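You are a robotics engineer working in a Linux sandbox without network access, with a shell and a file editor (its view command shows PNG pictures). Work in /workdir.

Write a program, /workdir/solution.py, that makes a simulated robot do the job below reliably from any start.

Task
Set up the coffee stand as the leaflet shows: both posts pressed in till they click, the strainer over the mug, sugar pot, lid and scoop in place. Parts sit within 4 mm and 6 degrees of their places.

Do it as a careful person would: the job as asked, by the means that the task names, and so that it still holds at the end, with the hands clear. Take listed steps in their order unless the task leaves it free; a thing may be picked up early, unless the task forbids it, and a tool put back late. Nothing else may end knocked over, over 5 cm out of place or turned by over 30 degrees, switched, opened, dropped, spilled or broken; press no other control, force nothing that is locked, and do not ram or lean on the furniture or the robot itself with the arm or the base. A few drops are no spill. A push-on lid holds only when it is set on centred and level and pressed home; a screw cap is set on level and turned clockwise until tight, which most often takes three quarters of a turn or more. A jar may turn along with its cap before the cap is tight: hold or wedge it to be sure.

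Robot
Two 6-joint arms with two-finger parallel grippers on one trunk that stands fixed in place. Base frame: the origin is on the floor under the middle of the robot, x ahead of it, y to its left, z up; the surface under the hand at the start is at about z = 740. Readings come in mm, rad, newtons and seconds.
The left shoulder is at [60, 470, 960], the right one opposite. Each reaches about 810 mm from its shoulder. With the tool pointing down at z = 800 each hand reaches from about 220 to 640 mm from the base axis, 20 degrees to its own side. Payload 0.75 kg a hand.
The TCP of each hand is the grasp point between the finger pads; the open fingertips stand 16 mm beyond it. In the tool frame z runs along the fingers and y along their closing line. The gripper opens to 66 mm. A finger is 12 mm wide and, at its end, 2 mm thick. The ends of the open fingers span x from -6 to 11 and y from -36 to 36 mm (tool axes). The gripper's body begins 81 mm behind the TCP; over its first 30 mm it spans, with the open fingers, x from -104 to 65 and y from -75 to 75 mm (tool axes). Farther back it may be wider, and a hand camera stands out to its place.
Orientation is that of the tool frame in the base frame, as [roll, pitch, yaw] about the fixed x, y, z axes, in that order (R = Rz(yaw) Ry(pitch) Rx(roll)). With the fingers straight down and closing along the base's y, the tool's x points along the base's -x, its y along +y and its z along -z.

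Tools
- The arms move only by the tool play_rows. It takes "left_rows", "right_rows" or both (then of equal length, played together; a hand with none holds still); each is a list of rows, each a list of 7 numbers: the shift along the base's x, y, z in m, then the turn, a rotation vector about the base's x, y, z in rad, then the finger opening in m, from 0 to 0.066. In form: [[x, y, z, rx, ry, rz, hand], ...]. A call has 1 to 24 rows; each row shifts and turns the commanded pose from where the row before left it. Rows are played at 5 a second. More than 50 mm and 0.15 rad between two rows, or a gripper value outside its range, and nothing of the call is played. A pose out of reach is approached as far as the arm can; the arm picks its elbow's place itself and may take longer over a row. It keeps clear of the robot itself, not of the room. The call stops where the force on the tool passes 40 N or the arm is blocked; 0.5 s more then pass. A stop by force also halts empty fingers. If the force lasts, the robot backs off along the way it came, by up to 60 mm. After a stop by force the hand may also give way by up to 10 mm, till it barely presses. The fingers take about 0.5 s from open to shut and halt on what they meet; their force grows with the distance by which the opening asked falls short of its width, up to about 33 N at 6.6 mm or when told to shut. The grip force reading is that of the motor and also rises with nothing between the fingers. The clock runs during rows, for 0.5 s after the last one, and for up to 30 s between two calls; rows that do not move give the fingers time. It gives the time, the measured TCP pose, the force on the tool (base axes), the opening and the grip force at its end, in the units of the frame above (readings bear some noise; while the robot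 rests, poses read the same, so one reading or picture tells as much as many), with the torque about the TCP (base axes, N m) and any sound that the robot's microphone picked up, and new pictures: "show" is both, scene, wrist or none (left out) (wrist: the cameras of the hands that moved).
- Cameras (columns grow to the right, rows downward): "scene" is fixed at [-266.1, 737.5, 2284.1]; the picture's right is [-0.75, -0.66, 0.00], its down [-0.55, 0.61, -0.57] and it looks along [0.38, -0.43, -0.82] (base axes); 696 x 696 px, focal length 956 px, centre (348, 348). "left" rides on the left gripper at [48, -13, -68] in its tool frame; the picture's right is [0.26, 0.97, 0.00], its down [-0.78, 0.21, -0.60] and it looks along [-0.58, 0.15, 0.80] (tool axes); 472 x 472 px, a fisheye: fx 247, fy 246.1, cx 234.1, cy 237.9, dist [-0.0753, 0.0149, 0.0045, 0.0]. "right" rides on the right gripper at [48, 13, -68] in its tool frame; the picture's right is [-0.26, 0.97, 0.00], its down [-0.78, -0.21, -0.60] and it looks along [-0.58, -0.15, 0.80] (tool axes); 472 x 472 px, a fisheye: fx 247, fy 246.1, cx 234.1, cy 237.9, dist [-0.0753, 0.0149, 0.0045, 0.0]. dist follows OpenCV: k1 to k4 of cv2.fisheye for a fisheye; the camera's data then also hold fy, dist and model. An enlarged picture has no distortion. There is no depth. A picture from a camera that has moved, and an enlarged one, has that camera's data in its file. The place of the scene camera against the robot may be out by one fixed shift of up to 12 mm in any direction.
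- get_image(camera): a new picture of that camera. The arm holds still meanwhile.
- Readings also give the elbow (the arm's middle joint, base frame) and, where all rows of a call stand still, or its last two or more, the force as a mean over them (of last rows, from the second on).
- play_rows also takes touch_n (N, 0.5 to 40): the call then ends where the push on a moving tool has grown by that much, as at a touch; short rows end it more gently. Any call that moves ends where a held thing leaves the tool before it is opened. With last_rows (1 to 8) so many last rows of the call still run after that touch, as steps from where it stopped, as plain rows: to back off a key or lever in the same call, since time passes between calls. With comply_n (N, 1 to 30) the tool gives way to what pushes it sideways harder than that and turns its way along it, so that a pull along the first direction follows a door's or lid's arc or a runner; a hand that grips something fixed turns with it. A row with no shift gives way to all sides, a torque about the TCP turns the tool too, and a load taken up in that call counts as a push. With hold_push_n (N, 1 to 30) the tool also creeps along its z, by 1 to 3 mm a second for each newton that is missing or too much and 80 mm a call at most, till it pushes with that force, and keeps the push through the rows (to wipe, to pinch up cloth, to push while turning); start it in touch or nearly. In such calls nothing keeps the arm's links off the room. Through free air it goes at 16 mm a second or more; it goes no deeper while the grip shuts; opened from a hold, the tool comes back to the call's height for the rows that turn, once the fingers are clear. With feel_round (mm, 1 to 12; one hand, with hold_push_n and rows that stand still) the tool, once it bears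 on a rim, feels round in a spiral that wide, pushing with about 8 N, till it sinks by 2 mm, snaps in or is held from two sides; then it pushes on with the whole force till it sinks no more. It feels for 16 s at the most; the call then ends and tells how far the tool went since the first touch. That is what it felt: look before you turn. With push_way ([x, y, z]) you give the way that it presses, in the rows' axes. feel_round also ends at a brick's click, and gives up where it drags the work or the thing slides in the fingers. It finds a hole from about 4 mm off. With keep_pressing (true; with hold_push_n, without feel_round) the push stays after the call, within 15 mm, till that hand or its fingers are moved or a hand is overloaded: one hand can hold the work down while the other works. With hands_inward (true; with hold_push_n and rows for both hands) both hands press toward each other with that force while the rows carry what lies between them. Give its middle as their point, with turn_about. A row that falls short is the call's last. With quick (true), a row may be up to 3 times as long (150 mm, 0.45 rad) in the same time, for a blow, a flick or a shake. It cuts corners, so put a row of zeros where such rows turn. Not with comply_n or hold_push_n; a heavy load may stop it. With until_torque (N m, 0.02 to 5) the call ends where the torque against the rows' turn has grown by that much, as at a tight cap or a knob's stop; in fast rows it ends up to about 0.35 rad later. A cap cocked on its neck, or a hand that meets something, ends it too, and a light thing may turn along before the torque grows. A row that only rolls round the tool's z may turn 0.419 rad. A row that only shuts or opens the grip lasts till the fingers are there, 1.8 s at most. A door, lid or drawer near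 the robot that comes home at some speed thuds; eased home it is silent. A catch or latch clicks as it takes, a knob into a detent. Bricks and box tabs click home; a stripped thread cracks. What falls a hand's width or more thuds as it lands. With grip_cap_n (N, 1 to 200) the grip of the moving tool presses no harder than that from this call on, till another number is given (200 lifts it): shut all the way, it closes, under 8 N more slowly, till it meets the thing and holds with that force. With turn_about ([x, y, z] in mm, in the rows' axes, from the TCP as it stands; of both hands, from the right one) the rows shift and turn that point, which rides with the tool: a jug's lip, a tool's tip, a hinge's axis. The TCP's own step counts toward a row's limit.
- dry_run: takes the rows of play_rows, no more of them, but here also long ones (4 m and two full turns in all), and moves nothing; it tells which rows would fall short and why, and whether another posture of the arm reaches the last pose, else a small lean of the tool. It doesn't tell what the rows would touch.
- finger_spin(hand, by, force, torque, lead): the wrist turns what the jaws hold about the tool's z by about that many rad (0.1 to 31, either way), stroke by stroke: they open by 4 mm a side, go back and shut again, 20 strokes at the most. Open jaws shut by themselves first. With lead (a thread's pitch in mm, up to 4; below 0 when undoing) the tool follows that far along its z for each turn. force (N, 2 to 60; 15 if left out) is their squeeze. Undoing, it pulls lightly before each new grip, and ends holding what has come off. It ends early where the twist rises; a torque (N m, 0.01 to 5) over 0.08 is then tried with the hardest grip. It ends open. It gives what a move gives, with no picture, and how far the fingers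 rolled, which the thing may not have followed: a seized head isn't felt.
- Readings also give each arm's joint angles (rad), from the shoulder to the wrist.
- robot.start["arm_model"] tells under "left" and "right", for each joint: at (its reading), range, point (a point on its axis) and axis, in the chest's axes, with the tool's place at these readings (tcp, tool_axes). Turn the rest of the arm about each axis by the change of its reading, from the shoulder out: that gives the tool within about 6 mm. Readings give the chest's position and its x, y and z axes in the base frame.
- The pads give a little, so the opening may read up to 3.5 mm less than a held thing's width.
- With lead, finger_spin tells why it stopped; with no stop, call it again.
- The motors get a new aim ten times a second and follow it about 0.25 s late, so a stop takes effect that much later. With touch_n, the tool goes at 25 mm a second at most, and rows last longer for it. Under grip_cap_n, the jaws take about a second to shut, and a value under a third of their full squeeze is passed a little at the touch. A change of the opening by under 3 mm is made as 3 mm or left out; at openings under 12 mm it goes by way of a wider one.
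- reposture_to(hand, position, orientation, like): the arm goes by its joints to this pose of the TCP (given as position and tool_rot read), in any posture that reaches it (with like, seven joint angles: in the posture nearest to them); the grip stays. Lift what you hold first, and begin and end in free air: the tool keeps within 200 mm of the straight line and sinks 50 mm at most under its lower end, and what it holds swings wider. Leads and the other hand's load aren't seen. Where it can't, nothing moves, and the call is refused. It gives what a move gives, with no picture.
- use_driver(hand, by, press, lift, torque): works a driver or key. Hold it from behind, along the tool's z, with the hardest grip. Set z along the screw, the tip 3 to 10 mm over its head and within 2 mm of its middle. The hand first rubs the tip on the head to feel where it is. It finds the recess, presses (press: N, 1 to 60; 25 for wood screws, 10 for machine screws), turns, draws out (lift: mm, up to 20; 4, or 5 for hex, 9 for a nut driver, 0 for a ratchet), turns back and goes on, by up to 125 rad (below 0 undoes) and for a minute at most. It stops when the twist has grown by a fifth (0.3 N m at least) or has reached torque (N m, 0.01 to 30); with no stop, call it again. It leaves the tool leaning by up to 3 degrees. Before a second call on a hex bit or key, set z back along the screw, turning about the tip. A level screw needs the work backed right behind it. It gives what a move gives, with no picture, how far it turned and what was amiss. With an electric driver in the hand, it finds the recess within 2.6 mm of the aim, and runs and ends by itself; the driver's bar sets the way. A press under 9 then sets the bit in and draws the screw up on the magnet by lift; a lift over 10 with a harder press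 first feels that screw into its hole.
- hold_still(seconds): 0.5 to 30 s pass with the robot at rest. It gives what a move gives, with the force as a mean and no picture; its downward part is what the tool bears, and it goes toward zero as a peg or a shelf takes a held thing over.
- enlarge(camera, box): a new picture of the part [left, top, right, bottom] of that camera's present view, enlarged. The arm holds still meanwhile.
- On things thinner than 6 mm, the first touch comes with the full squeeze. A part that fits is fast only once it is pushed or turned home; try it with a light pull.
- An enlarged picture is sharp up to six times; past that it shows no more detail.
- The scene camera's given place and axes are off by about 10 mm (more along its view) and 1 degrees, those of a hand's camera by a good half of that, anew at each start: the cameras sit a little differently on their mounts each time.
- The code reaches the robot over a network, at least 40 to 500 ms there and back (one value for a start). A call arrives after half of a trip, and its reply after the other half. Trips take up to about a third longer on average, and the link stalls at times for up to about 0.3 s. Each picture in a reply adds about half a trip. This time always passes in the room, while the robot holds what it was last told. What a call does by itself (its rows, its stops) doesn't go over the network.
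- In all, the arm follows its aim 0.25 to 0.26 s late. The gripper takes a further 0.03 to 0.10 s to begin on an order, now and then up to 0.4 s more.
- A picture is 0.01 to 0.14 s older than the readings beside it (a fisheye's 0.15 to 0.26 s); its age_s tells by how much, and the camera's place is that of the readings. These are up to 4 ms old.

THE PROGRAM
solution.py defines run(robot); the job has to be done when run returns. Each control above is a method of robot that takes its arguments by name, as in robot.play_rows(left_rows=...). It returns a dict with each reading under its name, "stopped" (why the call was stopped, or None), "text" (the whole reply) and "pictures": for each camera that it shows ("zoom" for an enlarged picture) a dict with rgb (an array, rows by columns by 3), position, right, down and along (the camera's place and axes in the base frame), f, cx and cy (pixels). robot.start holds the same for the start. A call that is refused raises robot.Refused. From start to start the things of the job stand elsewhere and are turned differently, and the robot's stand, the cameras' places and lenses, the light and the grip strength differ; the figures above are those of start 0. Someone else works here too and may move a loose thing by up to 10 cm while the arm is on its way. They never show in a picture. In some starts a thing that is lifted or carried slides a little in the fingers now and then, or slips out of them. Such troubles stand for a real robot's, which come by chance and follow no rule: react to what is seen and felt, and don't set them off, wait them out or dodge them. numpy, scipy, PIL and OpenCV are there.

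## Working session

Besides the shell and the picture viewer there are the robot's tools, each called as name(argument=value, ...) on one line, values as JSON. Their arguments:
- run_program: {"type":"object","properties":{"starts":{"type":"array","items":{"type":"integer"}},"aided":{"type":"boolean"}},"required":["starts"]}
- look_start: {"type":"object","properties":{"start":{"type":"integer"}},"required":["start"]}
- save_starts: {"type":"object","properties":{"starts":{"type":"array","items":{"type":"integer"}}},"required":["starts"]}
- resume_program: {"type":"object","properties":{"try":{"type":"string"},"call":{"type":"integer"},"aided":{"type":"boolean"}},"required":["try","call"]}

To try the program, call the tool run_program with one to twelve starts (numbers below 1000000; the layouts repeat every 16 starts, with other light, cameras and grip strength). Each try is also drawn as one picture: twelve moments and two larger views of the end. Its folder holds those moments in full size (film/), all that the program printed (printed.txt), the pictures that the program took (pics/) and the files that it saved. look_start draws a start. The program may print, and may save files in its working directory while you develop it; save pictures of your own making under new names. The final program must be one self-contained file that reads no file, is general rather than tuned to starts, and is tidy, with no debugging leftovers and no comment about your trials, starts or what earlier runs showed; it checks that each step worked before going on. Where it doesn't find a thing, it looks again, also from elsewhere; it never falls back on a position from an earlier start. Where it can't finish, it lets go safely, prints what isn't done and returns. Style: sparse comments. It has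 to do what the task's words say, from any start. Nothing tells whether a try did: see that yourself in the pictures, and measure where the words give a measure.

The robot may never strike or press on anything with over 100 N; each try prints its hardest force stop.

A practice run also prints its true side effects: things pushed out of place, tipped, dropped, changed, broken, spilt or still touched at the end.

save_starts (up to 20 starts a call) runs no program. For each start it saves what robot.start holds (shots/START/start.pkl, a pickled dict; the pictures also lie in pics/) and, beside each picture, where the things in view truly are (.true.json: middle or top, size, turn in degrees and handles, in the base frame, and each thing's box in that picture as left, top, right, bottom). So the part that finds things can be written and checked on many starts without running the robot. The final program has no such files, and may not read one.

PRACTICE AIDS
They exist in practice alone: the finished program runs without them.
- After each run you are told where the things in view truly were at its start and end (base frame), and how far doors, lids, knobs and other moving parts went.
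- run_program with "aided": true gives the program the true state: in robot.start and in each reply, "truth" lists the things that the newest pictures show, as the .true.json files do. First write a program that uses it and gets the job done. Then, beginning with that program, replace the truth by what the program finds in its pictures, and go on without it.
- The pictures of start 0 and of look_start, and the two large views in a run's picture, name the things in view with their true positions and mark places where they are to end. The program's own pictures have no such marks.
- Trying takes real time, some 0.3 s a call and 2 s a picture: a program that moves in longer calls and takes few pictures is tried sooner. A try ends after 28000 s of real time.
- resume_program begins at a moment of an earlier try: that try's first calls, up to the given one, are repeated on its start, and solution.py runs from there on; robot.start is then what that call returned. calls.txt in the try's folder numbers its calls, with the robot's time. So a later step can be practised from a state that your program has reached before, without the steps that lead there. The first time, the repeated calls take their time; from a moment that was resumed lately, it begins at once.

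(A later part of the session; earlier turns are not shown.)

```bash
cd /workdir; cat src/g_plan.py
```

```text
# ---------------------------------------------------------------- grips

LEANS = np.array([0, 10, 20, 28, 35, 41, 46, 51, -10, -20, -28, -35, -41, -46, -51]) * DEG
ALL_LEANS = np.r_[LEANS, np.array([62, 75, 90, 110, 130, -62, -75, -90, -110, -130]) * DEG]
HAND_CORNERS = np.vstack([list(itertools.product(*limits.T)) for limits in HAND_BOXES])
HAND_PROBES = np.array([(x, y, -72) for x in (-26, 26) for y in range(-77, 78, 22)] + [(x, y, -93) for y in (-24, 0, 24)
                       for x in (-50, -72, -94, -116)] + [(x, y, -68) for x in (45, 67) for y in (-25, 0, 25)], np.float32)


class Grip:
    """The tool's pose in a part's frame, the width there, the opening to come with, and the way back till clear.

    With dip the hand aims that much lower, so that the fingertips rest on the table."""

    def __init__(self, G, width, opening, cost, standoff, dip=0):
        self.G, self.width, self.opening, self.cost, self.standoff, self.dip = G, width, opening, cost, standoff, dip


def pinches(kind, centre, closing, down, width, depth, cost=0.0, leans=LEANS, spare=8.0, askew=0, dip=0):
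    """Grips across width whose fingertips reach depth past the centre, the tool leaning about the closing line.

    With askew there are also grips tipped sideways by that many degrees, which right the part as they shut.
    With dip it is the fingertips' lowest corner that comes beside the centre."""
    grips, opening, centre = [], min(OPEN, width + 2 * spare), np.array(centre, float)
    for lean, flip in itertools.product(leans, (1, -1)):
        y, z = flip * closing, rotv(closing * lean) @ down
        reach = min(TIP, (depth - 5 * abs(math.sin(lean))) / max(math.cos(lean), 1e-3))
        G = pose(np.array([np.cross(y, z), y, z]).T, centre + z * (reach - TIP) - 2 * np.cross(y, z))
        G = shifted(G, 1.5 * dip * (z - down * math.cos(lean)))
        P = apply(inv(G), kind.cloud)
        free = finger_gap(np.vstack([P, P + 12 * Z]), opening).min() > 2 and finger_gap(P, width).min() > -2.5
        if reach > -1 and free and body_gap(P).min() > 8:
            lane = (np.abs(P[:, 0]) < 25) & (np.abs(P[:, 1]) < opening / 2 + 15)
            standoff = max(30.0, TIP + 14 - P[lane, 2].min())
            grips.append(Grip(G, width, opening, cost, standoff, dip))
            for tip in (askew, -askew) if askew and abs(lean) < 0.85 else ():
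                swing = pose(rotv(np.cross(closing, down) * tip * DEG), centre - 1.5 * down) @ pose(p=-centre)
                grips.append(Grip(swing @ G, width, opening, cost + 2.5, standoff))
    return grips


def around(degrees):
    return rot_z(degrees * DEG)[:, 0]


@functools.lru_cache(None)
def grips_of(kind, astray=False):
    pinch, sets = functools.partial(pinches, kind), []
    if kind is MUG:
        sets = [pinch(42 * Z, around(a), -Z, 55.5, 15, abs(a) / 150, ALL_LEANS) for a in range(-60, 61, 15)]
        sets += [pinch(26.6 * around(a) + 50 * Z, around(a), -Z, 3, 7, 2, spare=7) for a in range(-45, 226, 15)]
    elif kind is POT:
        sets = [pinch(33 * Z, X, -Z, 49, 14, 0, ALL_LEANS, askew=10), pinch((23.4, 0, 41), X, -Z, 2.5, 7, 2, spare=7)]
    elif kind is LID:
        sets = [pinch(21 * Z, X, -Z, 15.8, 6, 0, ALL_LEANS, 7, 14)]
    elif kind is POST:
        sets = [pinch(z * Z, X, -Z, 17.2, 16, cost, ALL_LEANS) for z, cost in ((116, 0), (132, 0.3))]
        sets += [pinch(z * Z, X, Y, 17.2, 8, 0.8) for z in (80, 115)]
    elif kind is SCOOP:
        rolls = ((0, 5.2, 7), (12, 4.6, 5), (-12, 4.6, 5), (22, 3.7, 4.5), (-22, 3.7, 4.5), (32, 2.6, 4), (-32, 2.6, 4))
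        sets = [pinch(z * Z, around(a + b), around(a + b + 90), 12, depth, abs(z - 45) / 60 + (a / 18) ** 2, spare=spare)
                for z in (12, 32, 45, 58) for a, depth, spare in rolls for b in (0, 180)]
        sets += [pinch(50 * Z, around(a + b), around(a + b + 90), 12, 7, 0.3, leans=np.array([0, 20, 35, 46, 56, -20, -35, -46, -56]) * DEG)
                 for a in range(45, 136, 15) for b in (0, 180)]
        sets += [pinch((0, -4, 89), X, -Z, 30, 12, 0.3, LEANS[np.abs(LEANS) < 0.75])]
        for grip in sets[-1]:
            if abs(apply(grip.G, CAMERAS["left"][:3, 3])[1] + 4) < 40:  # the bowl would hide the foot from the camera
                grip.cost += 4
        sets += [pinch(89 * Z, rot_y(a * DEG)[:, 0], side * Y, 30, 5.2, cost, spare=7, dip=dip)
                 for a in (0, 20, -20, 40, -40, 55, -55) for side, cost, dip in ((1, 1.5, 0), (-1, 6, 3))]
    elif kind is YOKE:
        sets = [pinch(33.3 * around(a) + 6 * Z, around(a), -Z, 11.5, 4, 0.2 + abs(a - 90) / 60) for a in (90, 65, 115, 50, 130)]
        sets += [pinch((x, 0, 6), Y, -Z, 32, 4, (x - 50) / 50) for x in (54, 66)] + [pinch((51.8, 0, 6), X, -Z, 48.5, 4, 0.3)]
    elif kind is STRAINER:
        sets = [pinch((0, -62, 7), rot_y(a * DEG)[:, 0], -rot_y(a * DEG)[:, 2], 11.9, 12, abs(a) / 40, ALL_LEANS)
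                for a in (0, 15, -15, 30, -30, 45, -45)]
    return sum(sets, []) + (rescue_grips(kind) if astray else [])


def rescue_grips(kind):
    """Further grips, for a part that has fallen."""
    pinch, sets, leans = functools.partial(pinches, kind), [], np.r_[LEANS, 58 * DEG, -58 * DEG]
    if kind is MUG:
        sets = [pinch(14 * Z, around(a), Z, 55, 15, 1 + abs(a) / 150) for a in range(-45, 46, 15)]
    elif kind is POT:
        sets = [pinch(13 * Z, X, Z, 48.5, 14, 1)]
    elif kind is LID:
        sets = [pinch(6.9 * Z, X, -tipped(136), 50, 11, 1, leans)]
    elif kind is POST:
        sets = [pinch(z * Z, X, Y, 17.2, 4.5, 1.2 + abs(z - 95) / 40, spare=6) for z in (50, 75, 100, 132)]
    elif kind is SCOOP:
        sets = [pinch(z * Z, around(a), around(a + 90), 12, 4.5, 2, spare=5) for z in (20, 45) for a in range(0, 360, 20)]
    elif kind is STRAINER:
        sets = [pinch((0, -64, 7), rot_y(a * DEG)[:, 0], -rot_y(a * DEG)[:, 2], 11.9, 5, 1 + abs(math.sin(a * DEG)), leans, 6)
                for a in (0, 40, -40, 55, -55, 68, -68, 80, -80, 160, -160, 180)]
    return sum(sets, [])


@functools.lru_cache(None)
def pin_grips():
    """Grips on a post's pin with the fingertips just over its shoulder."""
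    return pinches(POST, (SHOULDER + 6) * Z, X, -Z, 9.8, 5, -1.5)


def symmetries(kind):
    count = kind.fold or 36
    return np.array([pose(rot_z(2 * PI * k / count)) for k in range(count)])


# ---------------------------------------------------------------- room to move

LEVELS = 0, 800, 825, 855, 890, 930, 970, 1010, 1060, 1120, 1180
DETOURS = 0, 0.15, -0.15, 0.3, -0.3, 0.5, -0.5


def headroom(tools, opening):
    """How high the fingertips and the rest of the hand stay over the table."""
    up, height = tools[..., 2, :3], tools[..., 2, 3] - TABLE_Z
    tips = np.minimum(7.9 * up[..., 0], -2.2 * up[..., 0]) - np.abs(up[..., 1]) * (opening / 2 + 1) + TIP * up[..., 2]
    return height + tips, height + (up @ HAND_CORNERS.T).min(-1)


def strain(arm, tools):
    """What these tool poses cost the arm; inf where it cannot work."""
    q = arm.solve(tools)
    cost = ((np.maximum(1.05 - q[..., 2], 0) / 0.36) ** 2 + 0.15 * q[..., 3] ** 2 + 1.6 * (1 + tools[..., 2, 2])
            + (np.maximum(0.75 - q[..., 4], 0) / 0.4) ** 2 + (np.maximum(np.abs(q[..., 5]) - 2.2, 0) / 0.6) ** 2
            + (np.maximum(q[..., 4] - 1.85, 0) / 0.3) ** 2)
    return np.where(within(q, np.array([0.1, 0.05, 0.14, 0.2, 0.07, 0.17])), cost, np.inf)


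class Room:
    """The obstacles as points."""

    def __init__(self, points):
        self.points, self.tree = points, cKDTree(points)

    def heights(self):
        heights = np.full((256, 400), TABLE_Z - 9, np.float32)
        np.maximum.at(heights, self.cells(self.points), self.points[:, 2])
        return cv2.dilate(heights, cv2.getStructuringElement(cv2.MORPH_CROSS, (3, 3)))

    @staticmethod
    def cells(P):
        return np.clip(P[..., 0] / 4, 0, 255).astype(int), np.clip(P[..., 1] / 4 + 200, 0, 399).astype(int)

    def blocked(self, tools):
        """A quick test of many tool poses for those whose hand is plainly in something."""
        P = HAND_PROBES @ tools[:, :3, :3].transpose(0, 2, 1) + tools[:, None, :3, 3]
        return (P[..., 2] < self.heights[self.cells(P)] + 6).any(1)

    def hand_gap(self, arm, q, opening):
        """The least room left around the fingers and, with an allowance, around the hand and forearm."""
        _, joints, T = arm.frames(q + arm.offsets)
        P = apply(inv(T), self.points[self.tree.query_ball_point(apply(T, -90 * Z), 175)])
        gap = min(40.0, finger_gap(P, opening).min(), body_gap(P).min() - 7) if len(P) else 40.0
        forearm = np.linspace(joints[2], joints[3], 10)
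        return min(gap, self.tree.query(forearm, distance_upper_bound=100)[0].min() - 38)

    def gap(self, arm, q, opening, load=None):
        """The same in travel, where the table and the load count too."""
        T = arm.tool_at(q)
        gap = min(self.hand_gap(arm, q, opening), *headroom(T, opening))
        if load is not None:
            P = apply(T, load)
            gap = min(gap, self.tree.query(P, distance_upper_bound=40)[0].min(), P[:, 2].min() - TABLE_Z)
        return gap


def find_way(world, arm, goal):
    """The lowest free joint path to goal: up, across and down. A load goes round things rather than over, and stays upright."""
    room, held = world.room(), arm.held
    load = apply(held.T, held.kind.cloud[::len(held.kind.cloud) // 250 + 1]) if held else None
    opening = arm.opening if held else max(arm.opening, arm.grip)
    A, B = arm.tool, arm.tool_at(goal)
    count = math.ceil(max(np.abs(goal - arm.q) * [600, 600, 500, 200, 200, 130]) / 16) + 2
    joints = np.linspace(arm.q, goal, count)
    across = np.array([arm.tool_at(q) for q in joints])
    wrists = across[:, :3, 3] - HAND * across[:, :3, 2]
    upright = held and max(tilt_of(A @ held.T), tilt_of(B @ held.T)) < 0.3
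    if upright:
        ups = np.linspace((A @ held.T)[:3, 2], (B @ held.T)[:3, 2], count)
        across = np.array([pose(turn_between((T @ held.T)[:3, 2], unit(up)) @ T[:3, :3]) for T, up in zip(across, ups)])
    ends = [room.gap(arm, q, opening, load) for q in (arm.q, goal)]
    bow = np.outer(np.sin(np.linspace(0, PI, count)), np.cross(Z, B[:3, 3] - A[:3, 3]))
    best = (-np.inf, None)
    for level, detour in itertools.product(LEVELS, DETOURS if held and norm(bow[count // 2]) > 80 else (0,)):
        heights = np.linspace(max(A[2, 3], level), max(B[2, 3], level), count)
        if level and level < min(A[2, 3], B[2, 3]):
            continue
        up, down = np.arange(A[2, 3], heights[0] - 1, 15), np.arange(B[2, 3], heights[-1] - 1, 15)[::-1]
        k = np.r_[[0] * len(up), np.arange(count), [count - 1] * len(down)].astype(int)
        T, W = across[k], wrists[k] + detour * bow[k] - arm.shoulder
        W[:, 2] = np.r_[up, heights, down] - HAND * T[:, 2, 2] - arm.shoulder[2]
        W[:, :2] *= np.minimum(1, np.sqrt(np.maximum(599 ** 2 - W[:, 2] ** 2, 1)) / np.hypot(W[:, 0], W[:, 1]))[:, None]
        T[:, :3, 3] = arm.shoulder + W + HAND * T[:, :3, 2]
        path = arm.solve(T)
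        path[:, 3:] = joints[k, 3:] + wrap(path[:, 3:] - joints[k, 3:])
        path = np.clip(path, np.minimum(LOW, arm.q), np.maximum(HIGH, arm.q))
        if np.isnan(path).any() or np.abs(np.diff(path, axis=0)).max() > 0.6:
            continue
        gaps = np.array([room.gap(arm, q, opening, load) for q in path])
        first, last = len(up), len(up) + count - 1
        run = np.arange(len(path)) * min(5.0, 0.3 * (norm(B[:3, 3] - A[:3, 3]) + 100 * norm(between(A, B)[3:])) / count)
        need = np.minimum(20, np.minimum(min(gaps[first], 20) + run - run[first], min(gaps[last], 20) + run[last] - run)) - 3
        need[:first + 1], need[last:] = min(ends[0], 9) - 3, min(ends[1], 9) - 3
        spare = (gaps - need).min()
        if spare >= 0:
            return path[1:]
        if spare > best[0] and gaps[first + 1:last].min(initial=9) > 4:
            best = spare, path[1:]
    if best[0] < -9:
        raise Setback("no free way for the %s arm" % arm.side)
    return best[1]


# ---------------------------------------------------------------- routes

REGRIP = 3.0


class Spot:
    """A place for a part, given in its support's frame; depth is how far the part sinks into it."""

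    def __init__(self, seat, support=None, depth=0.0, toll=0.0, clicks=False, rest=None):
        self.seat, self.support, self.depth, self.toll, self.clicks, self.rest = seat, support, depth, toll, clicks, rest

    @property
    def T(self):
        return self.support.T @ self.seat if self.support else self.seat

    @property
    def lift(self):
        return self.depth + (14 if self.depth else 24)

    @property
    def play(self):
        return 0.3 if self.clicks else 3.5 if self.depth == SOCK else 1.5

    @property
    def exit(self):
        return self.lift * Z

    @property
    def guides(self):
        """The things by which the spot is aimed at."""
        return [thing for thing in (self.support.support, self.support) if thing] if self.support else []

    def turns(self, toll):
        return [Spot(self.seat @ pose(rot_z(a * DEG)), self.support, self.depth, toll) for a in range(15, 360, 15)]

    def settled(self, T):
        """Where a part at about T comes to rest here: level and at the spot's height."""
        T = inv(self.T) @ T
        return self.T @ flat_pose(*np.clip(T[:2, 3], -self.play, self.play), 0, yaw_of(T))

    def holds(self, thing, mm=3.5, degrees=5.5):
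        if thing.holder or any(known.T is None for known in (thing, *self.guides)):
            return False
        T, fold = inv(self.T) @ thing.T, thing.kind.fold
        twist = abs(wrap(yaw_of(T) * fold)) / max(1, fold)
        return norm(T[:3, 3]) < mm and tilt_of(T) < 5 * DEG and twist < degrees * DEG


class Bridge(Spot):
    """The yoke's place, on the shoulders of the two posts as they stand."""

    def __init__(self, base, posts):
        super().__init__(np.eye(4), base, 14.0)
        self.posts = posts

    @property
    def T(self):
        a, b = (apply(post.T, (SHOULDER + 8) * Z) for post in self.posts)
        return flat_pose(*((a + b) / 2 - 8 * Z), math.atan2(b[1] - a[1], b[0] - a[0]))

    @property
    def guides(self):
        return [self.support] + self.posts


class Cradle(Spot):
    """The strainer's place: in the yoke's ring, facing the same way as the base."""

    def __init__(self, base, yoke):
        super().__init__(pose(p=YOKE_TOP * Z), yoke, SOCK)
        self.base = base

    @property
    def T(self):
        return flat_pose(*super().T[:3, 3], yaw_of(self.base.T))

    @property
    def guides(self):
        return [self.base, self.support]


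class Stroke(Spot):
    """A place behind a thing for the foot of a held post, which from there draws the thing along by pull."""

    def __init__(self, thing, foot, pull, toll):
        super().__init__(inv(thing.T) @ pose(p=foot), thing, toll=toll)
        self.pull = pull

    @property
    def T(self):
        return pose(p=(*super().T[:2, 3], TABLE_Z + 3.5))

    @property
    def exit(self):
        return self.pull


def strokes(world, thing):
    """Ways to rake a thing to where a hand can take it."""
    room, cloud, grips = world.room(thing), thing.cloud, grips_of(thing.kind, thing.astray)
    ground, centre, pulls = cKDTree(room.points[:, :2]), cloud.mean(0), []
    for way in map(around, range(0, 360, 15)):
        lane = cloud[np.abs((cloud - centre) @ np.cross(Z, way)) < 12]
        foot = centre + way * (((lane - centre) @ way).min() - 17)
        askew = thing.kind in (SCOOP, POST) and abs(way @ thing.T[:3, 2]) > 0.45
        for length in range(15, 130, 15):
            swept = np.vstack([cloud + way * length, foot - 8 * way, foot + way * length])
            if askew or ground.query(swept[:, :2])[0].min() < 12:
                break
            pulls.append((foot, way, length))
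    if not pulls:
        return []
    spots = [Spot(shifted(thing.T, way * length)) for _, way, length in pulls]
    tools = np.array([s.T for s in spots])[:, None, None] @ symmetries(thing.kind)[:, None] @ np.array([g.G for g in grips])
    costs = grip_costs(world, room, spots, tools, grips).min((0, 2, 3))
    return [Stroke(thing, foot, way * (length + 6), max(costs[k - 1:k + 1]) + length / 40)
            for k, (foot, way, length) in enumerate(pulls) if length > 15 and np.isfinite(costs[k - 1:k + 1]).all()]


def table_spots(world, thing, room, rests):
    """Free places on the table, at several yaws, where the thing can be left in one of these ways."""
    kind = thing.kind
    if not rests:
        return []
    grid = np.array(list(itertools.product(range(270, 640, 25), range(-330, 440, 25))), float)
    free = cKDTree(room.points[:, :2]).query(grid)[0] - norm(np.ptp(kind.hull @ rests[0][:2, :3].T, axis=0)) / 2.3
    reach = np.array([np.linalg.norm(grid - arm.shoulder[:2], axis=1) for arm in world.arms])
    merit = np.where(free > 18, np.minimum(free, 60), -np.inf)
    places = []
    for far in (reach.max(0), reach.max(0), reach.max(0), np.maximum(reach[0], 430), np.maximum(reach[1], 430)):
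        score = merit - 0.5 * far - 0.05 * np.linalg.norm(grid - thing.middle[:2], axis=1)
        if np.isfinite(score.max()):
            places.append(grid[score.argmax()])
            merit[np.linalg.norm(grid - places[-1], axis=1) < 80] = -np.inf
    spots = []
    for place, rest in itertools.product(places[::len(rests) // 8 + 1], rests):
        upset = not any(rest is proper for proper in kind.rests)
        for yaw in kind.yaws(rest, 30):
            T = flat_pose(*place, 0, yaw) @ rest
            T = shifted(T, np.r_[place - apply(T, kind.mid)[:2], 0])
            spots.append(Spot(T, toll=2.0 * upset, rest=None if upset else rest))
    return spots


def grip_costs(world, room, spots, tools, grips, held=False):
    """For each arm, spot, symmetry and grip: the cost of coming, gripping and lifting there.

    If the thing is held, that is the last grip, and may be opened a little over the table."""
    width, standoff, price = np.array([((g.opening + g.width) / 2, g.standoff, g.cost) for g in grips]).T
    tips, body = headroom(tools, width)
    if held:
        short = np.clip(-tips[..., -1], 0, 9)
        tips[..., -1] += short
        body[..., -1] += short
    cost = np.full((2, *tips.shape), np.inf, np.float32)
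    n, s, k = np.nonzero((tips > -1) & (body > 11) & (tools[..., 2, 2] < 0.1))
    poses = np.repeat(tools[None, n, s, k], 3, 0)
    poses[1, :, :3, 3] -= poses[1, :, :3, 2] * standoff[k, None]
    poses[2, :, :3, 3] += np.array([spot.exit for spot in spots])[n]
    for a, arm in enumerate(world.arms):
        i = np.flatnonzero(np.linalg.norm(poses[0, :, :3, 3] - HAND * poses[0, :, :3, 2] - arm.shoulder, axis=1) < 600)
        i = i[~room.blocked(poses[0, i]) & ~room.blocked(poses[1, i])]
        cost[a, n[i], s[i], k[i]] = strain(arm, poses[:, i]).max(0)
    return cost + (price / 2 + 0.06 * np.maximum(22 - body, 0)).astype(np.float32)


class Leg:
    """One carry: an arm takes a part at the tool pose pick and leaves it at spot, with the tool at drop.

    The cost and the stances (arm, joints, opening) are those of the whole route that it begins."""

    def __init__(self, arm, grip, pick, spot, drop, cost, stances):
        self.arm, self.grip, self.pick, self.spot, self.drop = arm, grip, pick, spot, drop
        self.cost, self.stances = cost, stances

    def passes(self, points):
        room = Room(points)
        return all(room.hand_gap(*stance) > 6 for stance in self.stances)


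def find_route(world, room, thing, goals, stops, shunned, grips=None, least_gap=2.5):
    """The first leg of the cheapest chain of carries that brings the thing to a goal, with new grips at stops."""
    grips = list(grips or grips_of(thing.kind, thing.astray))
    count = len(grips)
    if thing.holder:
        grips.append(Grip(inv(thing.T), thing.grip.width, thing.grip.opening, 0, thing.grip.standoff))
    spots = [Spot(thing.pose, None, thing.depth)] + goals + stops
    tools = np.array([s.T for s in spots])[:, None, None] @ symmetries(thing.kind)[:, None] @ np.array([g.G for g in grips])
    cost = grip_costs(world, room, spots, tools, grips, bool(thing.holder))
    for arm, T in shunned:
        cost[world.arms.index(arm)] += 3 * (np.abs(tools - T) < [0.2, 0.2, 0.2, 25]).all((-1, -2))
    checked = {}
    if thing.holder:
        held = world.arms.index(thing.holder), 0, 0, count
        cost[:, 0] = np.inf
        cost[held], checked[held] = 0, []
    least, tolls = cost.min(2), np.array([s.toll for s in spots], np.float32)
    used = np.flatnonzero(np.isfinite(least).sum(1).max(0) > 1)
    fresh = np.where(used == count, np.inf, 0).astype(np.float32)
    for _ in range(600 if len(used) else 0):
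        table = least[:, :, used]
        values = [np.where((np.arange(len(spots)) - 1) % len(spots) < len(goals), tolls, np.inf)]
        for _ in range(3 if stops else 0):
            onward = (table + values[-1][:, None]).min(1, keepdims=True) + fresh
            values.append(np.minimum(values[-1], (table + onward).min((0, 2)) + tolls + REGRIP))
            values[-1][0] = np.inf
        chain, node, total = [], 0, None
        while not 0 < node <= len(goals):
            arrive = table + values.pop()[:, None]
            options = table[:, node] + arrive.min(1) + (fresh if node else 0)
            a, k = np.unravel_index(options.argmin(), options.shape)
            if not np.isfinite(options[a, k]):
                return None
            total, after = total or float(options[a, k]), arrive[a, :, k].argmin()
            chain += [(a, n, cost[a, n, :, used[k]].argmin(), used[k]) for n in (node, after)]
            node = after
        if all(index in checked for index in chain):
            start, end = chain[:2]
            leg = Leg(world.arms[start[0]], grips[start[3]], tools[start[1:]], spots[end[1]], tools[end[1:]], total,
                      sum((checked[index] for index in chain), []))
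            leg.gap = least_gap  # dbg
            return leg
        for index in set(chain) - set(checked):
            a, n, _, k = index
            arm, T, grip = world.arms[a], tools[index[1:]], grips[k]
            poses = [shifted(T, -T[:3, 2] * grip.standoff * part) for part in (0, 0.5, 1)] + [shifted(T, spots[n].exit)]
            checked[index] = [(arm, q, grip.opening) for q in arm.solve(np.array(poses))]
            gap = min(room.hand_gap(*stance) for stance in checked[index])
            cost[index] += 0.15 * max(12 - gap, 0) if gap > least_gap else np.inf
            least[a, n, k] = cost[a, n, :, k].min()
    return None
```

```bash
cd /workdir; cat dev/log.py; cat dev/ev.sh; cat dev/mk.sh; grep -n "def follow_slip" -A32 src/f_world.py; grep -n "def slacken" -A12 src/f_world.py; grep -n "def room" -A14 src/f_world.py; grep -n "IN_HAND" src/*.py; ls runs | awk -F_ '{print $1}' | uniq -c
```

```text
import sys,re,glob
run=glob.glob(f'/workdir/runs/*{sys.argv[1]}')[-1]; t0=float(sys.argv[2]) if len(sys.argv)>2 else 0; t1=float(sys.argv[3]) if len(sys.argv)>3 else 1e9; lvl=int(sys.argv[4]) if len(sys.argv)>4 else 1
first=None
for l in open(run+'/log.txt'):
    try: t=float(l.split()[0])
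    except: print(l[:200].rstrip()); continue
    if not t0<=t<=t1: continue
    l=re.sub(r'\s+',' ',l).replace('[ ','[').replace(' ]',']').replace('-0. ','0 ').replace('. ',' ').replace('.]',']').replace(' [0.0s]','')
    if ' see ' in l:
        if lvl==0 or ' None q0.00' in l: continue
        m=re.search(r' d\[(.*?)\]\[(.*?)\]',l); d=[abs(float(x)) for x in m[1].split()]; a=[abs(float(x)) for x in m[2].split()]
        if lvl==1 and ('#26 ' in l or ' None ' in l or (' True ' in l and max(d)<1.5 and max(a[:2])<1.5)): continue
    if lvl<2 and (' settle ' in l or '#26 ' in l): continue
    print(l[:190])
for r in $*; do echo == $r; grep -E "DROP|SLIP|=====|SETBACK|REMEDY.*True|INQ.*close|drawn|REFUSED|Trace|Error|left the tool" runs/$r/log.txt | sed 's/array(//g; s/  */ /g; s/\. / /g; s/\.,/,/g; s/\.\]/]/g; s/\[ /[/g; s/\.0,/,/g; s/\.0\]/]/g; s/ is not where it was/ gone/' | cut -c1-${W:-175}; done
cd /workdir; cat src/*.py dev/dbg.py $* > solution.py; python3 -c "import ast;ast.parse(open('solution.py').read())"
244:    def follow_slip(self, view, thing):
245-        """Tries where a held thing may have slid or swung to between the pads, and takes it to be there if that fits clearly better."""
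246-        usual, closing = self.match(view, thing), view.tool[:3, 1]
247-        if usual.quality > 0.86 or view.inside(view.project(thing.cloud)).mean() < 0.85:
248-            return
249-
250-        def merit(fit):
251-            return fit.quality * min(1.0, fit.cover / max(25.0, 0.85 * usual.cover))
252-
253-        with self.supposing():
254-            self.slacken(thing, (5, 1, 6, 0.05, 0.18, 0.06))
255-            (T, _, S), others = self.predict(view, thing), self.scenery(view, thing)
256-            starts = [shifted(view.tool @ pose(rot_y(swing)) @ thing.T, rise * unit(Z - closing * closing[2]))
257-                      for rise in (-14, -9, -4.5, 0, 5) for swing in (0, -0.08, 0.08, -0.17, 0.17)]
258-            fits = sorted((refine(view, thing.kind.shape, start, T, S, others, (9,)) for start in starts), key=merit)
259-            best = max((refine(view, thing.kind.shape, fit.T, T, S, others, (7, 4)) for fit in fits[-4:]), key=merit)
260-        if merit(best) - merit(usual) > 0.1 + 2 * max(0.0, 0.86 - merit(best)):
261-            note("SLIP", thing.name, between(T, best.T) * [1, 1, 1, 57, 57, 57], f"{usual.quality:.2f} {best.quality:.2f}")
262-            self.put(thing, inv(view.tool) @ best.T, np.full(6, 1e-3), holder=thing.holder)
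263-            self.slacken(thing, IN_HAND)
264-
265-    def ground(self, thing):
266-        """A fallen thing that comes near the table touches it."""
267-        lowest = thing.cloud[thing.cloud[:, 2].argmin()]
268-        if lowest[2] < TABLE_Z + 11:
269-            H = np.zeros((1, len(self.P)))
270-            H[0, thing.slot] = np.r_[Z, np.cross(lowest - thing.T[:3, 3], Z)]
271-            S = H @ self.P @ H.T + 0.3
272-            share = S / (S + 1.5)
273-            self.absorb(H, S, share[0] * (TABLE_Z - lowest[2]), (1 - share) * S)
274-
275-    def turn_over(self, view, thing):
276-        """Turns a thing half round its axis, if the view shows it so."""
97:    def slacken(self, thing, by):
98-        """Leaves room for a thing to have shifted and turned: a held one between the pads."""
99-        A = np.eye(6)
100-        A[:3, 3:] = np.cross(np.eye(3), thing.T[:3, 3] * bool(thing.holder)).T
101-        self.P[thing.slot, thing.slot] += A @ np.diag(np.square(by)) @ A.T
102-
103-    def loosen(self, thing, by=(0.4, 0.4, 0.4, 0.004, 0.004, 0.004)):
104-        """Leaves room for the arm's own small errors, which change from one posture to the next."""
105-        if thing.support and thing.support.T is not None:
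106-            play = 0.06 if thing.kind is SCOOP and thing.depth == PEG else 0.01
107-            T = thing.goal.settled(thing.T) if thing.done else thing.support.T @ thing.seat
108-            doubt = np.array([1, 1, 0.5, play, play, 0.03]) * (0.3 if thing.fast else 1)
109-            self.put(thing, T, doubt, thing.rest, support=thing.support)
74:    def room(self, *but):
75-        return Room(np.vstack([PLATFORM.cloud] + [thing.cloud for thing in self.known(*but) if not thing.holder]))
76-
77-    def tie(self, index, H, sigmas):
78-        """Makes these states follow H times the others, give or take sigmas."""
79-        rows = H @ self.P
80-        own = rows @ H.T + np.diag(np.square(sigmas))
81-        self.P[index], self.P[:, index] = rows, rows.T
82-        self.P[index, index] = own
83-
84-    def put(self, thing, T, doubt=(3, 3, 3, 0.03, 0.03, 0.05), rest=None, holder=None, support=None, by=None):
85-        """Sets a pose anew; the doubt counts against its support, or against the arm by which it is known."""
86-        thing.T, thing.rest, thing.holder, thing.support = T, rest, holder, support
87-        thing.seat = inv(support.T) @ T if support else None
88-        H = np.zeros((6, len(self.P)))
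src/f_world.py:7:IN_HAND = (1.3, 0.7, 1.3, 0.04, 0.035, 0.04)
src/f_world.py:263:            self.slacken(thing, IN_HAND)
src/h_job.py:231:        w.slacken(thing, IN_HAND)
      1 002
      1 003
      3 004
      2 005
      2 006
     12 007
      8 008
      8 009
      1 010
      4 011
      4 012
      4 013
      4 014
      4 015
      4 016
     12 017
      8 018
     12 019
      8 020
      7 021
     10 022
     10 023
     12 024
     12 025
      1 026
      1 027
      1 028
```

```bash
cd /workdir; cat src/e_arm.py; cat dev/lib.py | head -80
```

```text
# ---------------------------------------------------------------- the arms

UPPER, CRANK, FORE, HAND = math.hypot(60, 300), math.atan2(60, 300), 300.0, 199.7
LOW = np.array([-2.9, -1.7, 0.42, -2.6, 0.25, -2.9])
HIGH = np.array([2.9, 1.17, 2.95, 2.6, 2.13, 2.9])
PARK = np.array([-0.1, -0.3, 1.6, 0, 1.84, 0])
SPRINGS = np.array([130, 265, 220, 100, 130, 100]) * 1000.0
OPEN = 66.0
METRES = np.array([1000, 1000, 1000, 1, 1, 1])
CAMERAS = {"left": pose(rotv([-0.5442, -0.4184, 1.2639]), (47.7, -12.7, -67.7)),
           "right": pose(rotv([-0.4485, -0.5823, 1.7589]), (47.6, 12.6, -68.0))}
FISHEYE = np.array([[247, 0, 234.1], [0, 246.1, 237.9], [0, 0, 1]]), np.array([-0.0753, 0.0149, 0.0045, 0])


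class Setback(Exception):
    """A step did not go as planned."""


class Replan(Setback):
    """Things are not where the plan took them to be."""


class Lost(Setback):
    """A thing has gone from its place or from the hand."""

    def __init__(self, thing):
        super().__init__("the %s is not where it was" % thing.name)
        self.thing = thing


def camera_of(picture):
    U, _, V = np.linalg.svd(np.array([picture["right"], picture["down"], picture["along"]]).T)
    return pose(U @ V, picture["position"])


class Arm:
    """One arm. Joint vectors are as the motors read them; tool_at and solve give and take true poses."""

    def __init__(self, robot, side):
        self.robot, self.side = robot, side
        self.sign = -1 if side == "left" else 1
        self.shoulder = np.array([60, -470.0 * self.sign, 960])
        self.offsets, self.camera, self.white = np.zeros(6), CAMERAS[side], np.ones(3)
        self.held, self.grip, self.width = None, OPEN, 0.0
        self.trim, self.way, self.bias = np.zeros((2, 6)), np.zeros(6), np.zeros(6)
        self.note(robot.start)
        self.set_aim(self.q + self.lag(self.q)[0])
        lens = inv(self.read) @ camera_of(robot.start["pictures"][side])
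        self.lens = lens if norm(between(lens, self.camera)[:3]) > 2.2 else self.camera

    def frames(self, q):
        """The axes of the six joints, a point on each, and the tool's pose."""
        waist = rot_z(self.sign * q[0])
        elbow = self.shoulder + waist @ rot_y(q[1] + CRANK)[:, 2] * UPPER
        fore = waist @ rot_y(q[1] + q[2])
        wrist = elbow + FORE * fore[:, 2]
        rolled = fore @ rot_z(self.sign * q[3])
        R = rolled @ rot_y(q[4]) @ rot_z(self.sign * q[5])
        axes = np.array([self.sign * Z, waist[:, 1], waist[:, 1], self.sign * fore[:, 2], rolled[:, 1], self.sign * R[:, 2]])
        return axes, np.array([self.shoulder, self.shoulder, elbow, wrist, wrist, wrist]), pose(R, wrist + HAND * R[:, 2])

    def forward(self, q):
        return self.frames(q)[2]

    def inverse(self, T):
        """Joint angles for one pose or many; NaN where the wrist cannot get there."""
        W = T[..., :3, 3] - HAND * T[..., :3, 2] - self.shoulder
        turn, out = np.arctan2(W[..., 1], W[..., 0]), np.hypot(W[..., 0], W[..., 1])
        far = np.hypot(out, W[..., 2])
        cos = (UPPER ** 2 + far ** 2 - FORE ** 2) / (2 * UPPER * far)
        upper = np.arctan2(out, W[..., 2]) - np.arccos(np.where(np.abs(cos) < 1, cos, np.nan))
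        fore = np.arctan2(out - UPPER * np.sin(upper), W[..., 2] - UPPER * np.cos(upper))
        c, s, cf, sf = np.cos(turn), np.sin(turn), np.cos(fore), np.sin(fore)
        M = np.stack([c * cf, s * cf, -sf, -s, c, 0 * c, c * sf, s * sf, cf], -1).reshape(T[..., :3, :3].shape) @ T[..., :3, :3]
        return np.stack([self.sign * turn, upper - CRANK, fore - upper + CRANK,
                         self.sign * np.arctan2(M[..., 1, 2], M[..., 0, 2]), np.arccos(np.clip(M[..., 2, 2], -1, 1)),
                         self.sign * np.arctan2(M[..., 2, 1], -M[..., 2, 0])], -1)

    def tool_at(self, q):
        return self.forward(q + self.offsets)

    def solve(self, T):
        return self.inverse(T) - self.offsets

    def jacobian(self, q, point):
        axes, origins, _ = self.frames(q + self.offsets)
        return np.vstack([np.cross(axes, point - origins).T, axes.T])

    @property
    def tool(self):
        return self.tool_at(self.q)

    def note(self, reply):
        side = self.side
        self.read = pose(Rotation.from_euler("xyz", reply[side + "_tool_rot"]).as_matrix(), reply[side + "_position"])
        self.q = self.inverse(nudged(self.read, self.bias))
        if np.isnan(self.q).any():
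            self.q = np.delete(reply[side + "_joint angles"], 2)
        self.opening = max(0.0, float(reply[side + "_opening"]))
        self.force = np.array(reply.get(side + "_mean force", reply[side + "_contact_force"]), float)  # dbg
        if self.held and self.held.kind is POST and any(sound in str(reply.get("heard")) for sound in ("snap", "click")):
            self.held.fast = True
        return reply

    def call(self, tool, **arguments):
        try:
            return getattr(self.robot, tool)(**arguments)
        except self.robot.Refused as refusal:
            raise Setback("the %s arm refused: %s" % (self.side, refusal)) from refusal

    def lag(self, q):
        """How far the aim leads a joint at rest under gravity, and the width of its friction to either side."""
        upper, fore, out = math.sin(q[1] + CRANK), math.sin(q[1] + q[2]), self.forward(np.r_[0, q[1:]])[0, 2]
        sag = [0, 2 - 17.5 * upper - 16.5 * fore - 1.6 * out, -1.5 - 3 * fore - 4.6 * out,
               8 * math.sin(q[3]) * math.sin(q[4]), -1 - 2 * out, 0]
        return np.array(sag) / 1000, np.array([2.3, 5.2 + 10.5 * upper + 7.7 * fore, 5.3, 2, 2.5, 2]) / 1000

    def lead(self, q, way):
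        sag, friction = self.lag(q)
        up, down = self.trim
        return sag + way * friction + ((1 + way) * up + (1 - way) * down) / 2

    def set_aim(self, q):
        self.aim, self.command = q.copy(), self.forward(q)

    def row(self, T):
        """The row that takes the commanded pose to T."""
        step = np.round(between(self.command, T) / METRES, 4)
        self.command = nudged(self.command, step * METRES)
        return [*step, self.grip / 1000]

    def send(self, aims, rest=0, **options):
        """Plays the aims, one to a row, and then some still rows."""
        if not np.isfinite(aims).all():
            raise Setback("the %s arm cannot reach that far" % self.side)
        rows = []
        for aim in aims:
            count, steps = 0, [np.full(6, np.inf)]
            while max(max(norm(s[:3]) / 49, norm(s[3:]) / 0.148) for s in steps) > 1:
                count += 1
                poses = [self.forward(q) for q in np.linspace(self.aim, aim, count + 1)]
                steps = [between(A, B) for A, B in zip(poses, poses[1:])]
            rows += [self.row(T) for T in poses[1:]]
            self.aim = aim
        rows += [[0, 0, 0, 0, 0, 0, self.grip / 1000]] * rest
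        for first in range(0, len(rows), 24):
            reply = self.note(self.call("play_rows", **{self.side + "_rows": rows[first:first + 24]}, **options))
            stopped = reply["stopped"] or "out of reach" * ("out of reach" in reply["text"])
            if stopped:
                self.set_aim(self.q)
            if self.held and ("left the tool" in stopped or self.opening < 0.4 * self.width):
                raise Lost(self.held)
            if stopped:
                return stopped
        return None

    def head(self, dq):
        """Notes which way each joint turns last."""
        self.way = np.where(np.abs(dq) > 0.0005, np.sign(dq), self.way)

    def follow(self, path, speed=40.0, rest=0, **options):
        """Goes along the joint path, easing in and out, with sag and friction made up for."""
        path = np.array([self.q] + list(path))
        if not np.isfinite(path).all():
            raise Setback("the %s arm cannot reach that far" % self.side)
        poses = [self.forward(q) for q in path]
        steps = [between(A, B) for A, B in zip(poses, poses[1:])]
        length = np.r_[0, np.cumsum([max(norm(s[:3]), 320 * norm(s[3:]), 1e-6) for s in steps])]
        count = math.ceil(length[-1] / speed)
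        pace = np.minimum(1, 0.4 * np.minimum(np.arange(1, count + 3), np.arange(count + 2, 0, -1))) if count > 1 else [1]
        marks = np.r_[0, np.cumsum(pace)] / np.sum(pace) * length[-1]
        points = np.array([np.interp(marks, length, joint) for joint in path.T]).T
        aims = []
        for last, q in zip(points, points[1:]):
            self.head(q - last)
            aims.append(q + self.lead(q, self.way))
        return self.send(aims, rest, **options)

    def learn(self, goal, rate):
        """Trims the lead by what a move in free air fell short."""
        share = np.where(np.outer([1, -1], self.way) < 0, [0.6, 0.6, 0.9, 1, 1, 1], 1)
        self.trim += share * np.clip(goal - self.q, -0.025, 0.025) * rate

    def go(self, path, speed=40.0, rest=2, **options):
        stopped = self.follow(path, speed, rest, **options)
        if stopped:
            raise Setback("the %s arm stopped: %s" % (self.side, stopped))
        self.learn(path[-1], 0.5 if rest > 1 else 0)

    def line(self, T, start=None, step=15.0):
        """Joints along the straight way to T."""
        start = self.tool if start is None else start
        d = between(start, T)
        count = math.ceil(max(norm(d[:3]) / step, norm(d[3:]) / 0.08, 1))
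        return self.solve(np.array([nudged(start, d * k / count) for k in range(1, count + 1)]))

    def glide(self, T, speed=12.0, rest=3, **options):
        path = self.line(T)
        if not within(path).all():
            raise Setback("the %s arm cannot reach that far" % self.side)
        self.go(path, speed, rest, **options)

    def inch(self, point, move, learn=0.7):
        """Shifts a point, given in the tool frame, by a short way. The wrist's joints stick, so they stay as they are."""
        dq = np.r_[np.linalg.solve(self.jacobian(self.q, apply(self.tool, point))[:3, :3], move), 0, 0, 0]
        goal = self.q + dq
        self.head(dq)
        if not self.send(np.linspace(self.q, goal, math.ceil(norm(move) / 3) + 1) + self.lead(goal, self.way), 3):
            self.learn(goal, learn)

    def settle(self, T, point=(0, 0, 0), near=0.7, tilt=0.015):
        """Brings the tool to T, and then the point, given in the tool frame, closer still."""
        for _ in range(3):
            miss = between(self.tool, T)
            if norm(miss[:3]) > 7 or norm(miss[3:]) > tilt:
                self.glide(T)
        for _ in range(3):
            miss = apply(T, point) - apply(self.tool, point)
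            if norm(miss * [1, 1, 0.5]) > near:
                self.inch(point, miss)

    def close_in(self, T, point=(0, 0, 0), learn=0.0):
        """The last few millimetres to T. Nothing is to be learnt from a move that may end in a touch."""
        self.inch(point, apply(T, point) - apply(self.tool, point), learn)

    def relax(self):
        """Takes the strain out of the joints, so that the hand stays where it is when it lets go."""
        self.send([self.q + self.lead(self.q, np.zeros(6))], 1)

    def press(self, T, point, force, rows=4, rest=2):
        """Aims past T by as much as the joints give when the point pushes with that force."""
        q = self.solve(T)
        give = self.jacobian(q, apply(T, point))[:3].T @ force / SPRINGS
        return self.send(np.linspace(self.aim, q + give + self.lead(q, np.sign(give)), rows + 1)[1:], rest)

    def resync(self, q):
        """Goes to q by its joints, which also makes the aim known exactly."""
        T = self.forward(q)
        self.note(self.call("reposture_to", hand=self.side, position=list(T[:3, 3]), like=list(np.insert(q, 2, 0)),
                            orientation=list(Rotation.from_matrix(T[:3, :3]).as_euler("xyz"))))
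        self.set_aim(q)

    def set_grip(self, opening, rest=2, **options):
        self.grip = float(np.clip(opening, 0, OPEN))
        return self.send([], rest, **options)

    def shoot(self, points=None):
        """An enlarged picture that takes in the points, or a wide one."""
        low, high = (95, 45), (375, 285)
        if points is not None:
            C = apply(inv(self.tool @ self.camera), points)
            C[:, 2] = np.maximum(C[:, 2], 0.35 * np.linalg.norm(C, axis=1))
            uv = cv2.fisheye.distortPoints((C[:, :2] / C[:, 2:])[None], *FISHEYE)[0]
            low = np.clip(uv.min(0), [85, 30], [330, 300])
            high = np.clip(uv.max(0), low + 60, [390, 360])
        picture = self.call("enlarge", camera=self.side, box=[int(v) for v in (*low, *high)])["pictures"]["zoom"]
        T = camera_of(picture) @ inv(self.lens)
        self.q, self.bias = self.inverse(T), between(self.read, T)
        return View(picture, self)


def within(q, margin=0.0):
    return ((q > LOW + margin) & (q < HIGH - margin)).all(-1)
import sys,json,glob,pickle,time,os
for f in sorted(glob.glob('/workdir/src/[a-z]_*.py')): exec(compile(open(f).read(),f,'exec'))
sys.path.insert(0,'/workdir/dev')
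from mont import mont
np.set_printoptions(suppress=True,linewidth=200,precision=2)
NAMES={'stand base':'base','coffee scoop':'scoop','enamel mug':'mug','sugar pot':'pot','sugar pot lid':'lid','ring yoke':'yoke','flannel strainer':'strainer','turned post':'post','strainer beaker':'beaker','yoke rest':'rest','peg block':'block'}
def note(*a): pass
def truths(s):
    th={}
    for f in glob.glob(f'/workdir/shots/{s%16}/pics/*.true.json'):
        for t in json.load(open(f))['things']: th[(t['name'],round(t['centre'][1]))]=t
    return list(th.values())
def compare(w,tr):
    o=[]
    for t in w.things:
        n=t.name.split('_')[0]
        if t.T is None: o.append(f'{t.name}:MISSING'); continue
        c=[x for x in tr if NAMES.get(x['name'])==n]
        if not c: continue
        m=apply(t.pose,{'mug':(0,-10,28),'strainer':(0,-24,-24)}.get(n,t.kind.mid)); x=min(c,key=lambda x:norm(m-x['centre'])); e=m-x['centre']
        yaw=yaw_of(t.pose) if n!='scoop' else math.atan2(t.pose[1,0],t.pose[0,0])
        f=2 if n=='scoop' else t.kind.fold; ey=wrap((yaw-x['yaw']*DEG)*f)/f/DEG if f else 0
        o.append(f'{t.name[:6]} {norm(e[:2]):.1f}'+(f'z{e[2]:.0f}' if abs(e[2])>1.5 else '')+(f'@{ey:.0f}' if abs(ey)>1.5 else '')+('!!' if norm(e)>5 or abs(ey)>6 else ''))
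    return ' '.join(o)
def draw(w,v,k=2,things=None):
    v.locate(); im=cv2.resize(v.raw[:,:,::-1],None,fx=k,fy=k,interpolation=cv2.INTER_CUBIC); op=round(v.opening,1)
    items=[(t.kind.shape,v.tool@t.T if t.holder else t.T,w.scenery(v,t)) for t in (things or w.known()) if not t.holder or t.holder is v.arm]+[(fingers(op,0,30),v.tool,[(fingers(op,30),v.tool)]+w.scenery(v)[1:])]
    for parts,T,oth in items:
        o=Outline(v,parts,T,oth)
        if len(o)<2: continue
        o.search(4); m,t=o.match(T,2)
        for u,mm,tt,ww in zip(o.uv,m,t,o.weight):
            cv2.circle(im,tuple(int(a) for a in (u*k-.5)*16),18,(0,255,0) if abs(mm)<1.5 and tt/ww>.25 else ((0,0,255) if ww>.9 else (0,200,255)),-1,cv2.LINE_AA,4)
    return im
def mkarms(s=0):
    class R: start=pickle.load(open(f'/workdir/shots/{s%16}/start.pkl','rb'))
    return [Arm(R,h) for h in ('left','right')]
def mkview(arms,rec):
    side,tag,q,op,f,c,raw=rec; a=arms[side=='right']; a.q,a.opening=q,op; v=View(dict(f=f,cx=c[0],cy=c[1],rgb=raw),a); v.tag=tag; return v
def truth_world(s):
    arms=mkarms(s); w=World(arms); tr={}
    for t in truths(s): tr.setdefault(NAMES.get(t['name']),[]).append(t)
    def P(t,z=740): return flat_pose(*t['centre'][:2],z,t['yaw']*DEG)
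    def at(th,T,mid,c): w.put(th,shifted(T,(np.array(c)-apply(T,mid))*[1,1,0]))
    for n in ('base','pot','lid','rest'):
        if n in tr: w.put(getattr(w,n),P(tr[n][0]))
    t=tr['mug'][0]; at(w.mug,P(t),(0,-10,28),t['centre'])
    t=tr['strainer'][0]; at(w.strainer,P(t,820),(0,-24,-24),t['centre']); w.put(w.beaker,flat_pose(*w.strainer.T[:2,3],740))
    t=tr['yoke'][0]; w.put(w.yoke,P(t,t['centre'][2]-6))
    t=tr['scoop'][0]; at(w.scoop,P(t,0)@SCOOP.rests[0],SCOOP.mid,t['centre'])
    a,b=sorted(tr['post'],key=lambda t:t['centre'][1]); w.put(w.post_a,P(a,748)); w.put(w.post_b,P(b,748))
    d=np.subtract(b['centre'],a['centre']); w.put(w.block,flat_pose(*a['centre'][:2],740,math.atan2(d[1],d[0])))
    w.put(w.leaflet,flat_pose(875,60,740))
    return w
def survey_file(s): return pickle.load(open(f'/workdir/runs/00{8+(s>7)}_start{s}/views.pkl','rb'))
def seen_world(s):
    w=World(mkarms(s)); T=survey_file(s)[1]
    for t in w.things: w.put(t,T[t.name])
    if w.scoop.T[2,1]<0: w.scoop.T=w.scoop.T@pose(rot_z(PI))
    w.post_a.depth=w.post_b.depth=14; w.strainer.depth=60
    return w
def topview(w,k=.55,extra=()):
    im=np.full((int(640*k),int(1150*k),3),235,np.uint8); f=lambda P:np.c_[(600-P[:,1])*k,(830-P[:,0])*k].astype(int)
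    for a in w.arms:
        for r in (590,690): cv2.circle(im,tuple(f(a.shoulder[None])[0].tolist()),int(r*k),(200,200,200),1)
    col=dict(base=(60,100,170),leaflet=(150,150,150),block=(90,190,210),beaker=(120,120,120),rest=(90,190,210),mug=(170,60,20),pot=(0,0,200),lid=(0,0,120),scoop=(0,150,0),post_a=(0,0,0),post_b=(0,0,0),yoke=(30,70,140),strainer=(160,0,160))
    for t in w.known():
        P=t.cloud
        if t.name=='base': P=P[(P[:,2]<760)|(np.abs(t.kind.cloud[:,1]+56)<1)]; P=P[P[:,2]>745]
        for u in f(P): cv2.circle(im,tuple(u.tolist()),0,col[t.name])
    for P in extra:
        for u in f(P): cv2.circle(im,tuple(u.tolist()),1,(255,0,0))
    return im
def dbg(run): return pickle.load(open(glob.glob(f'/workdir/runs/*{run}')[-1]+'/dbg.pkl','rb'))
def aims(run):
    S=dbg(run); arms=dict(zip(('left','right'),mkarms())); C={}; out=[]; last={}; bias={}
    for i,(n,k,r,p) in enumerate(S['replies']):
        if n=='reposture_to': C[k['hand']]=pose(Rotation.from_euler('xyz',k['orientation']).as_matrix(),k['position']); arms[k['hand']].note(r); last[k['hand']]=(arms[k['hand']].inverse(C[k['hand']]),arms[k['hand']].q)
        if n!='play_rows': continue
        for side,a in arms.items():
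```

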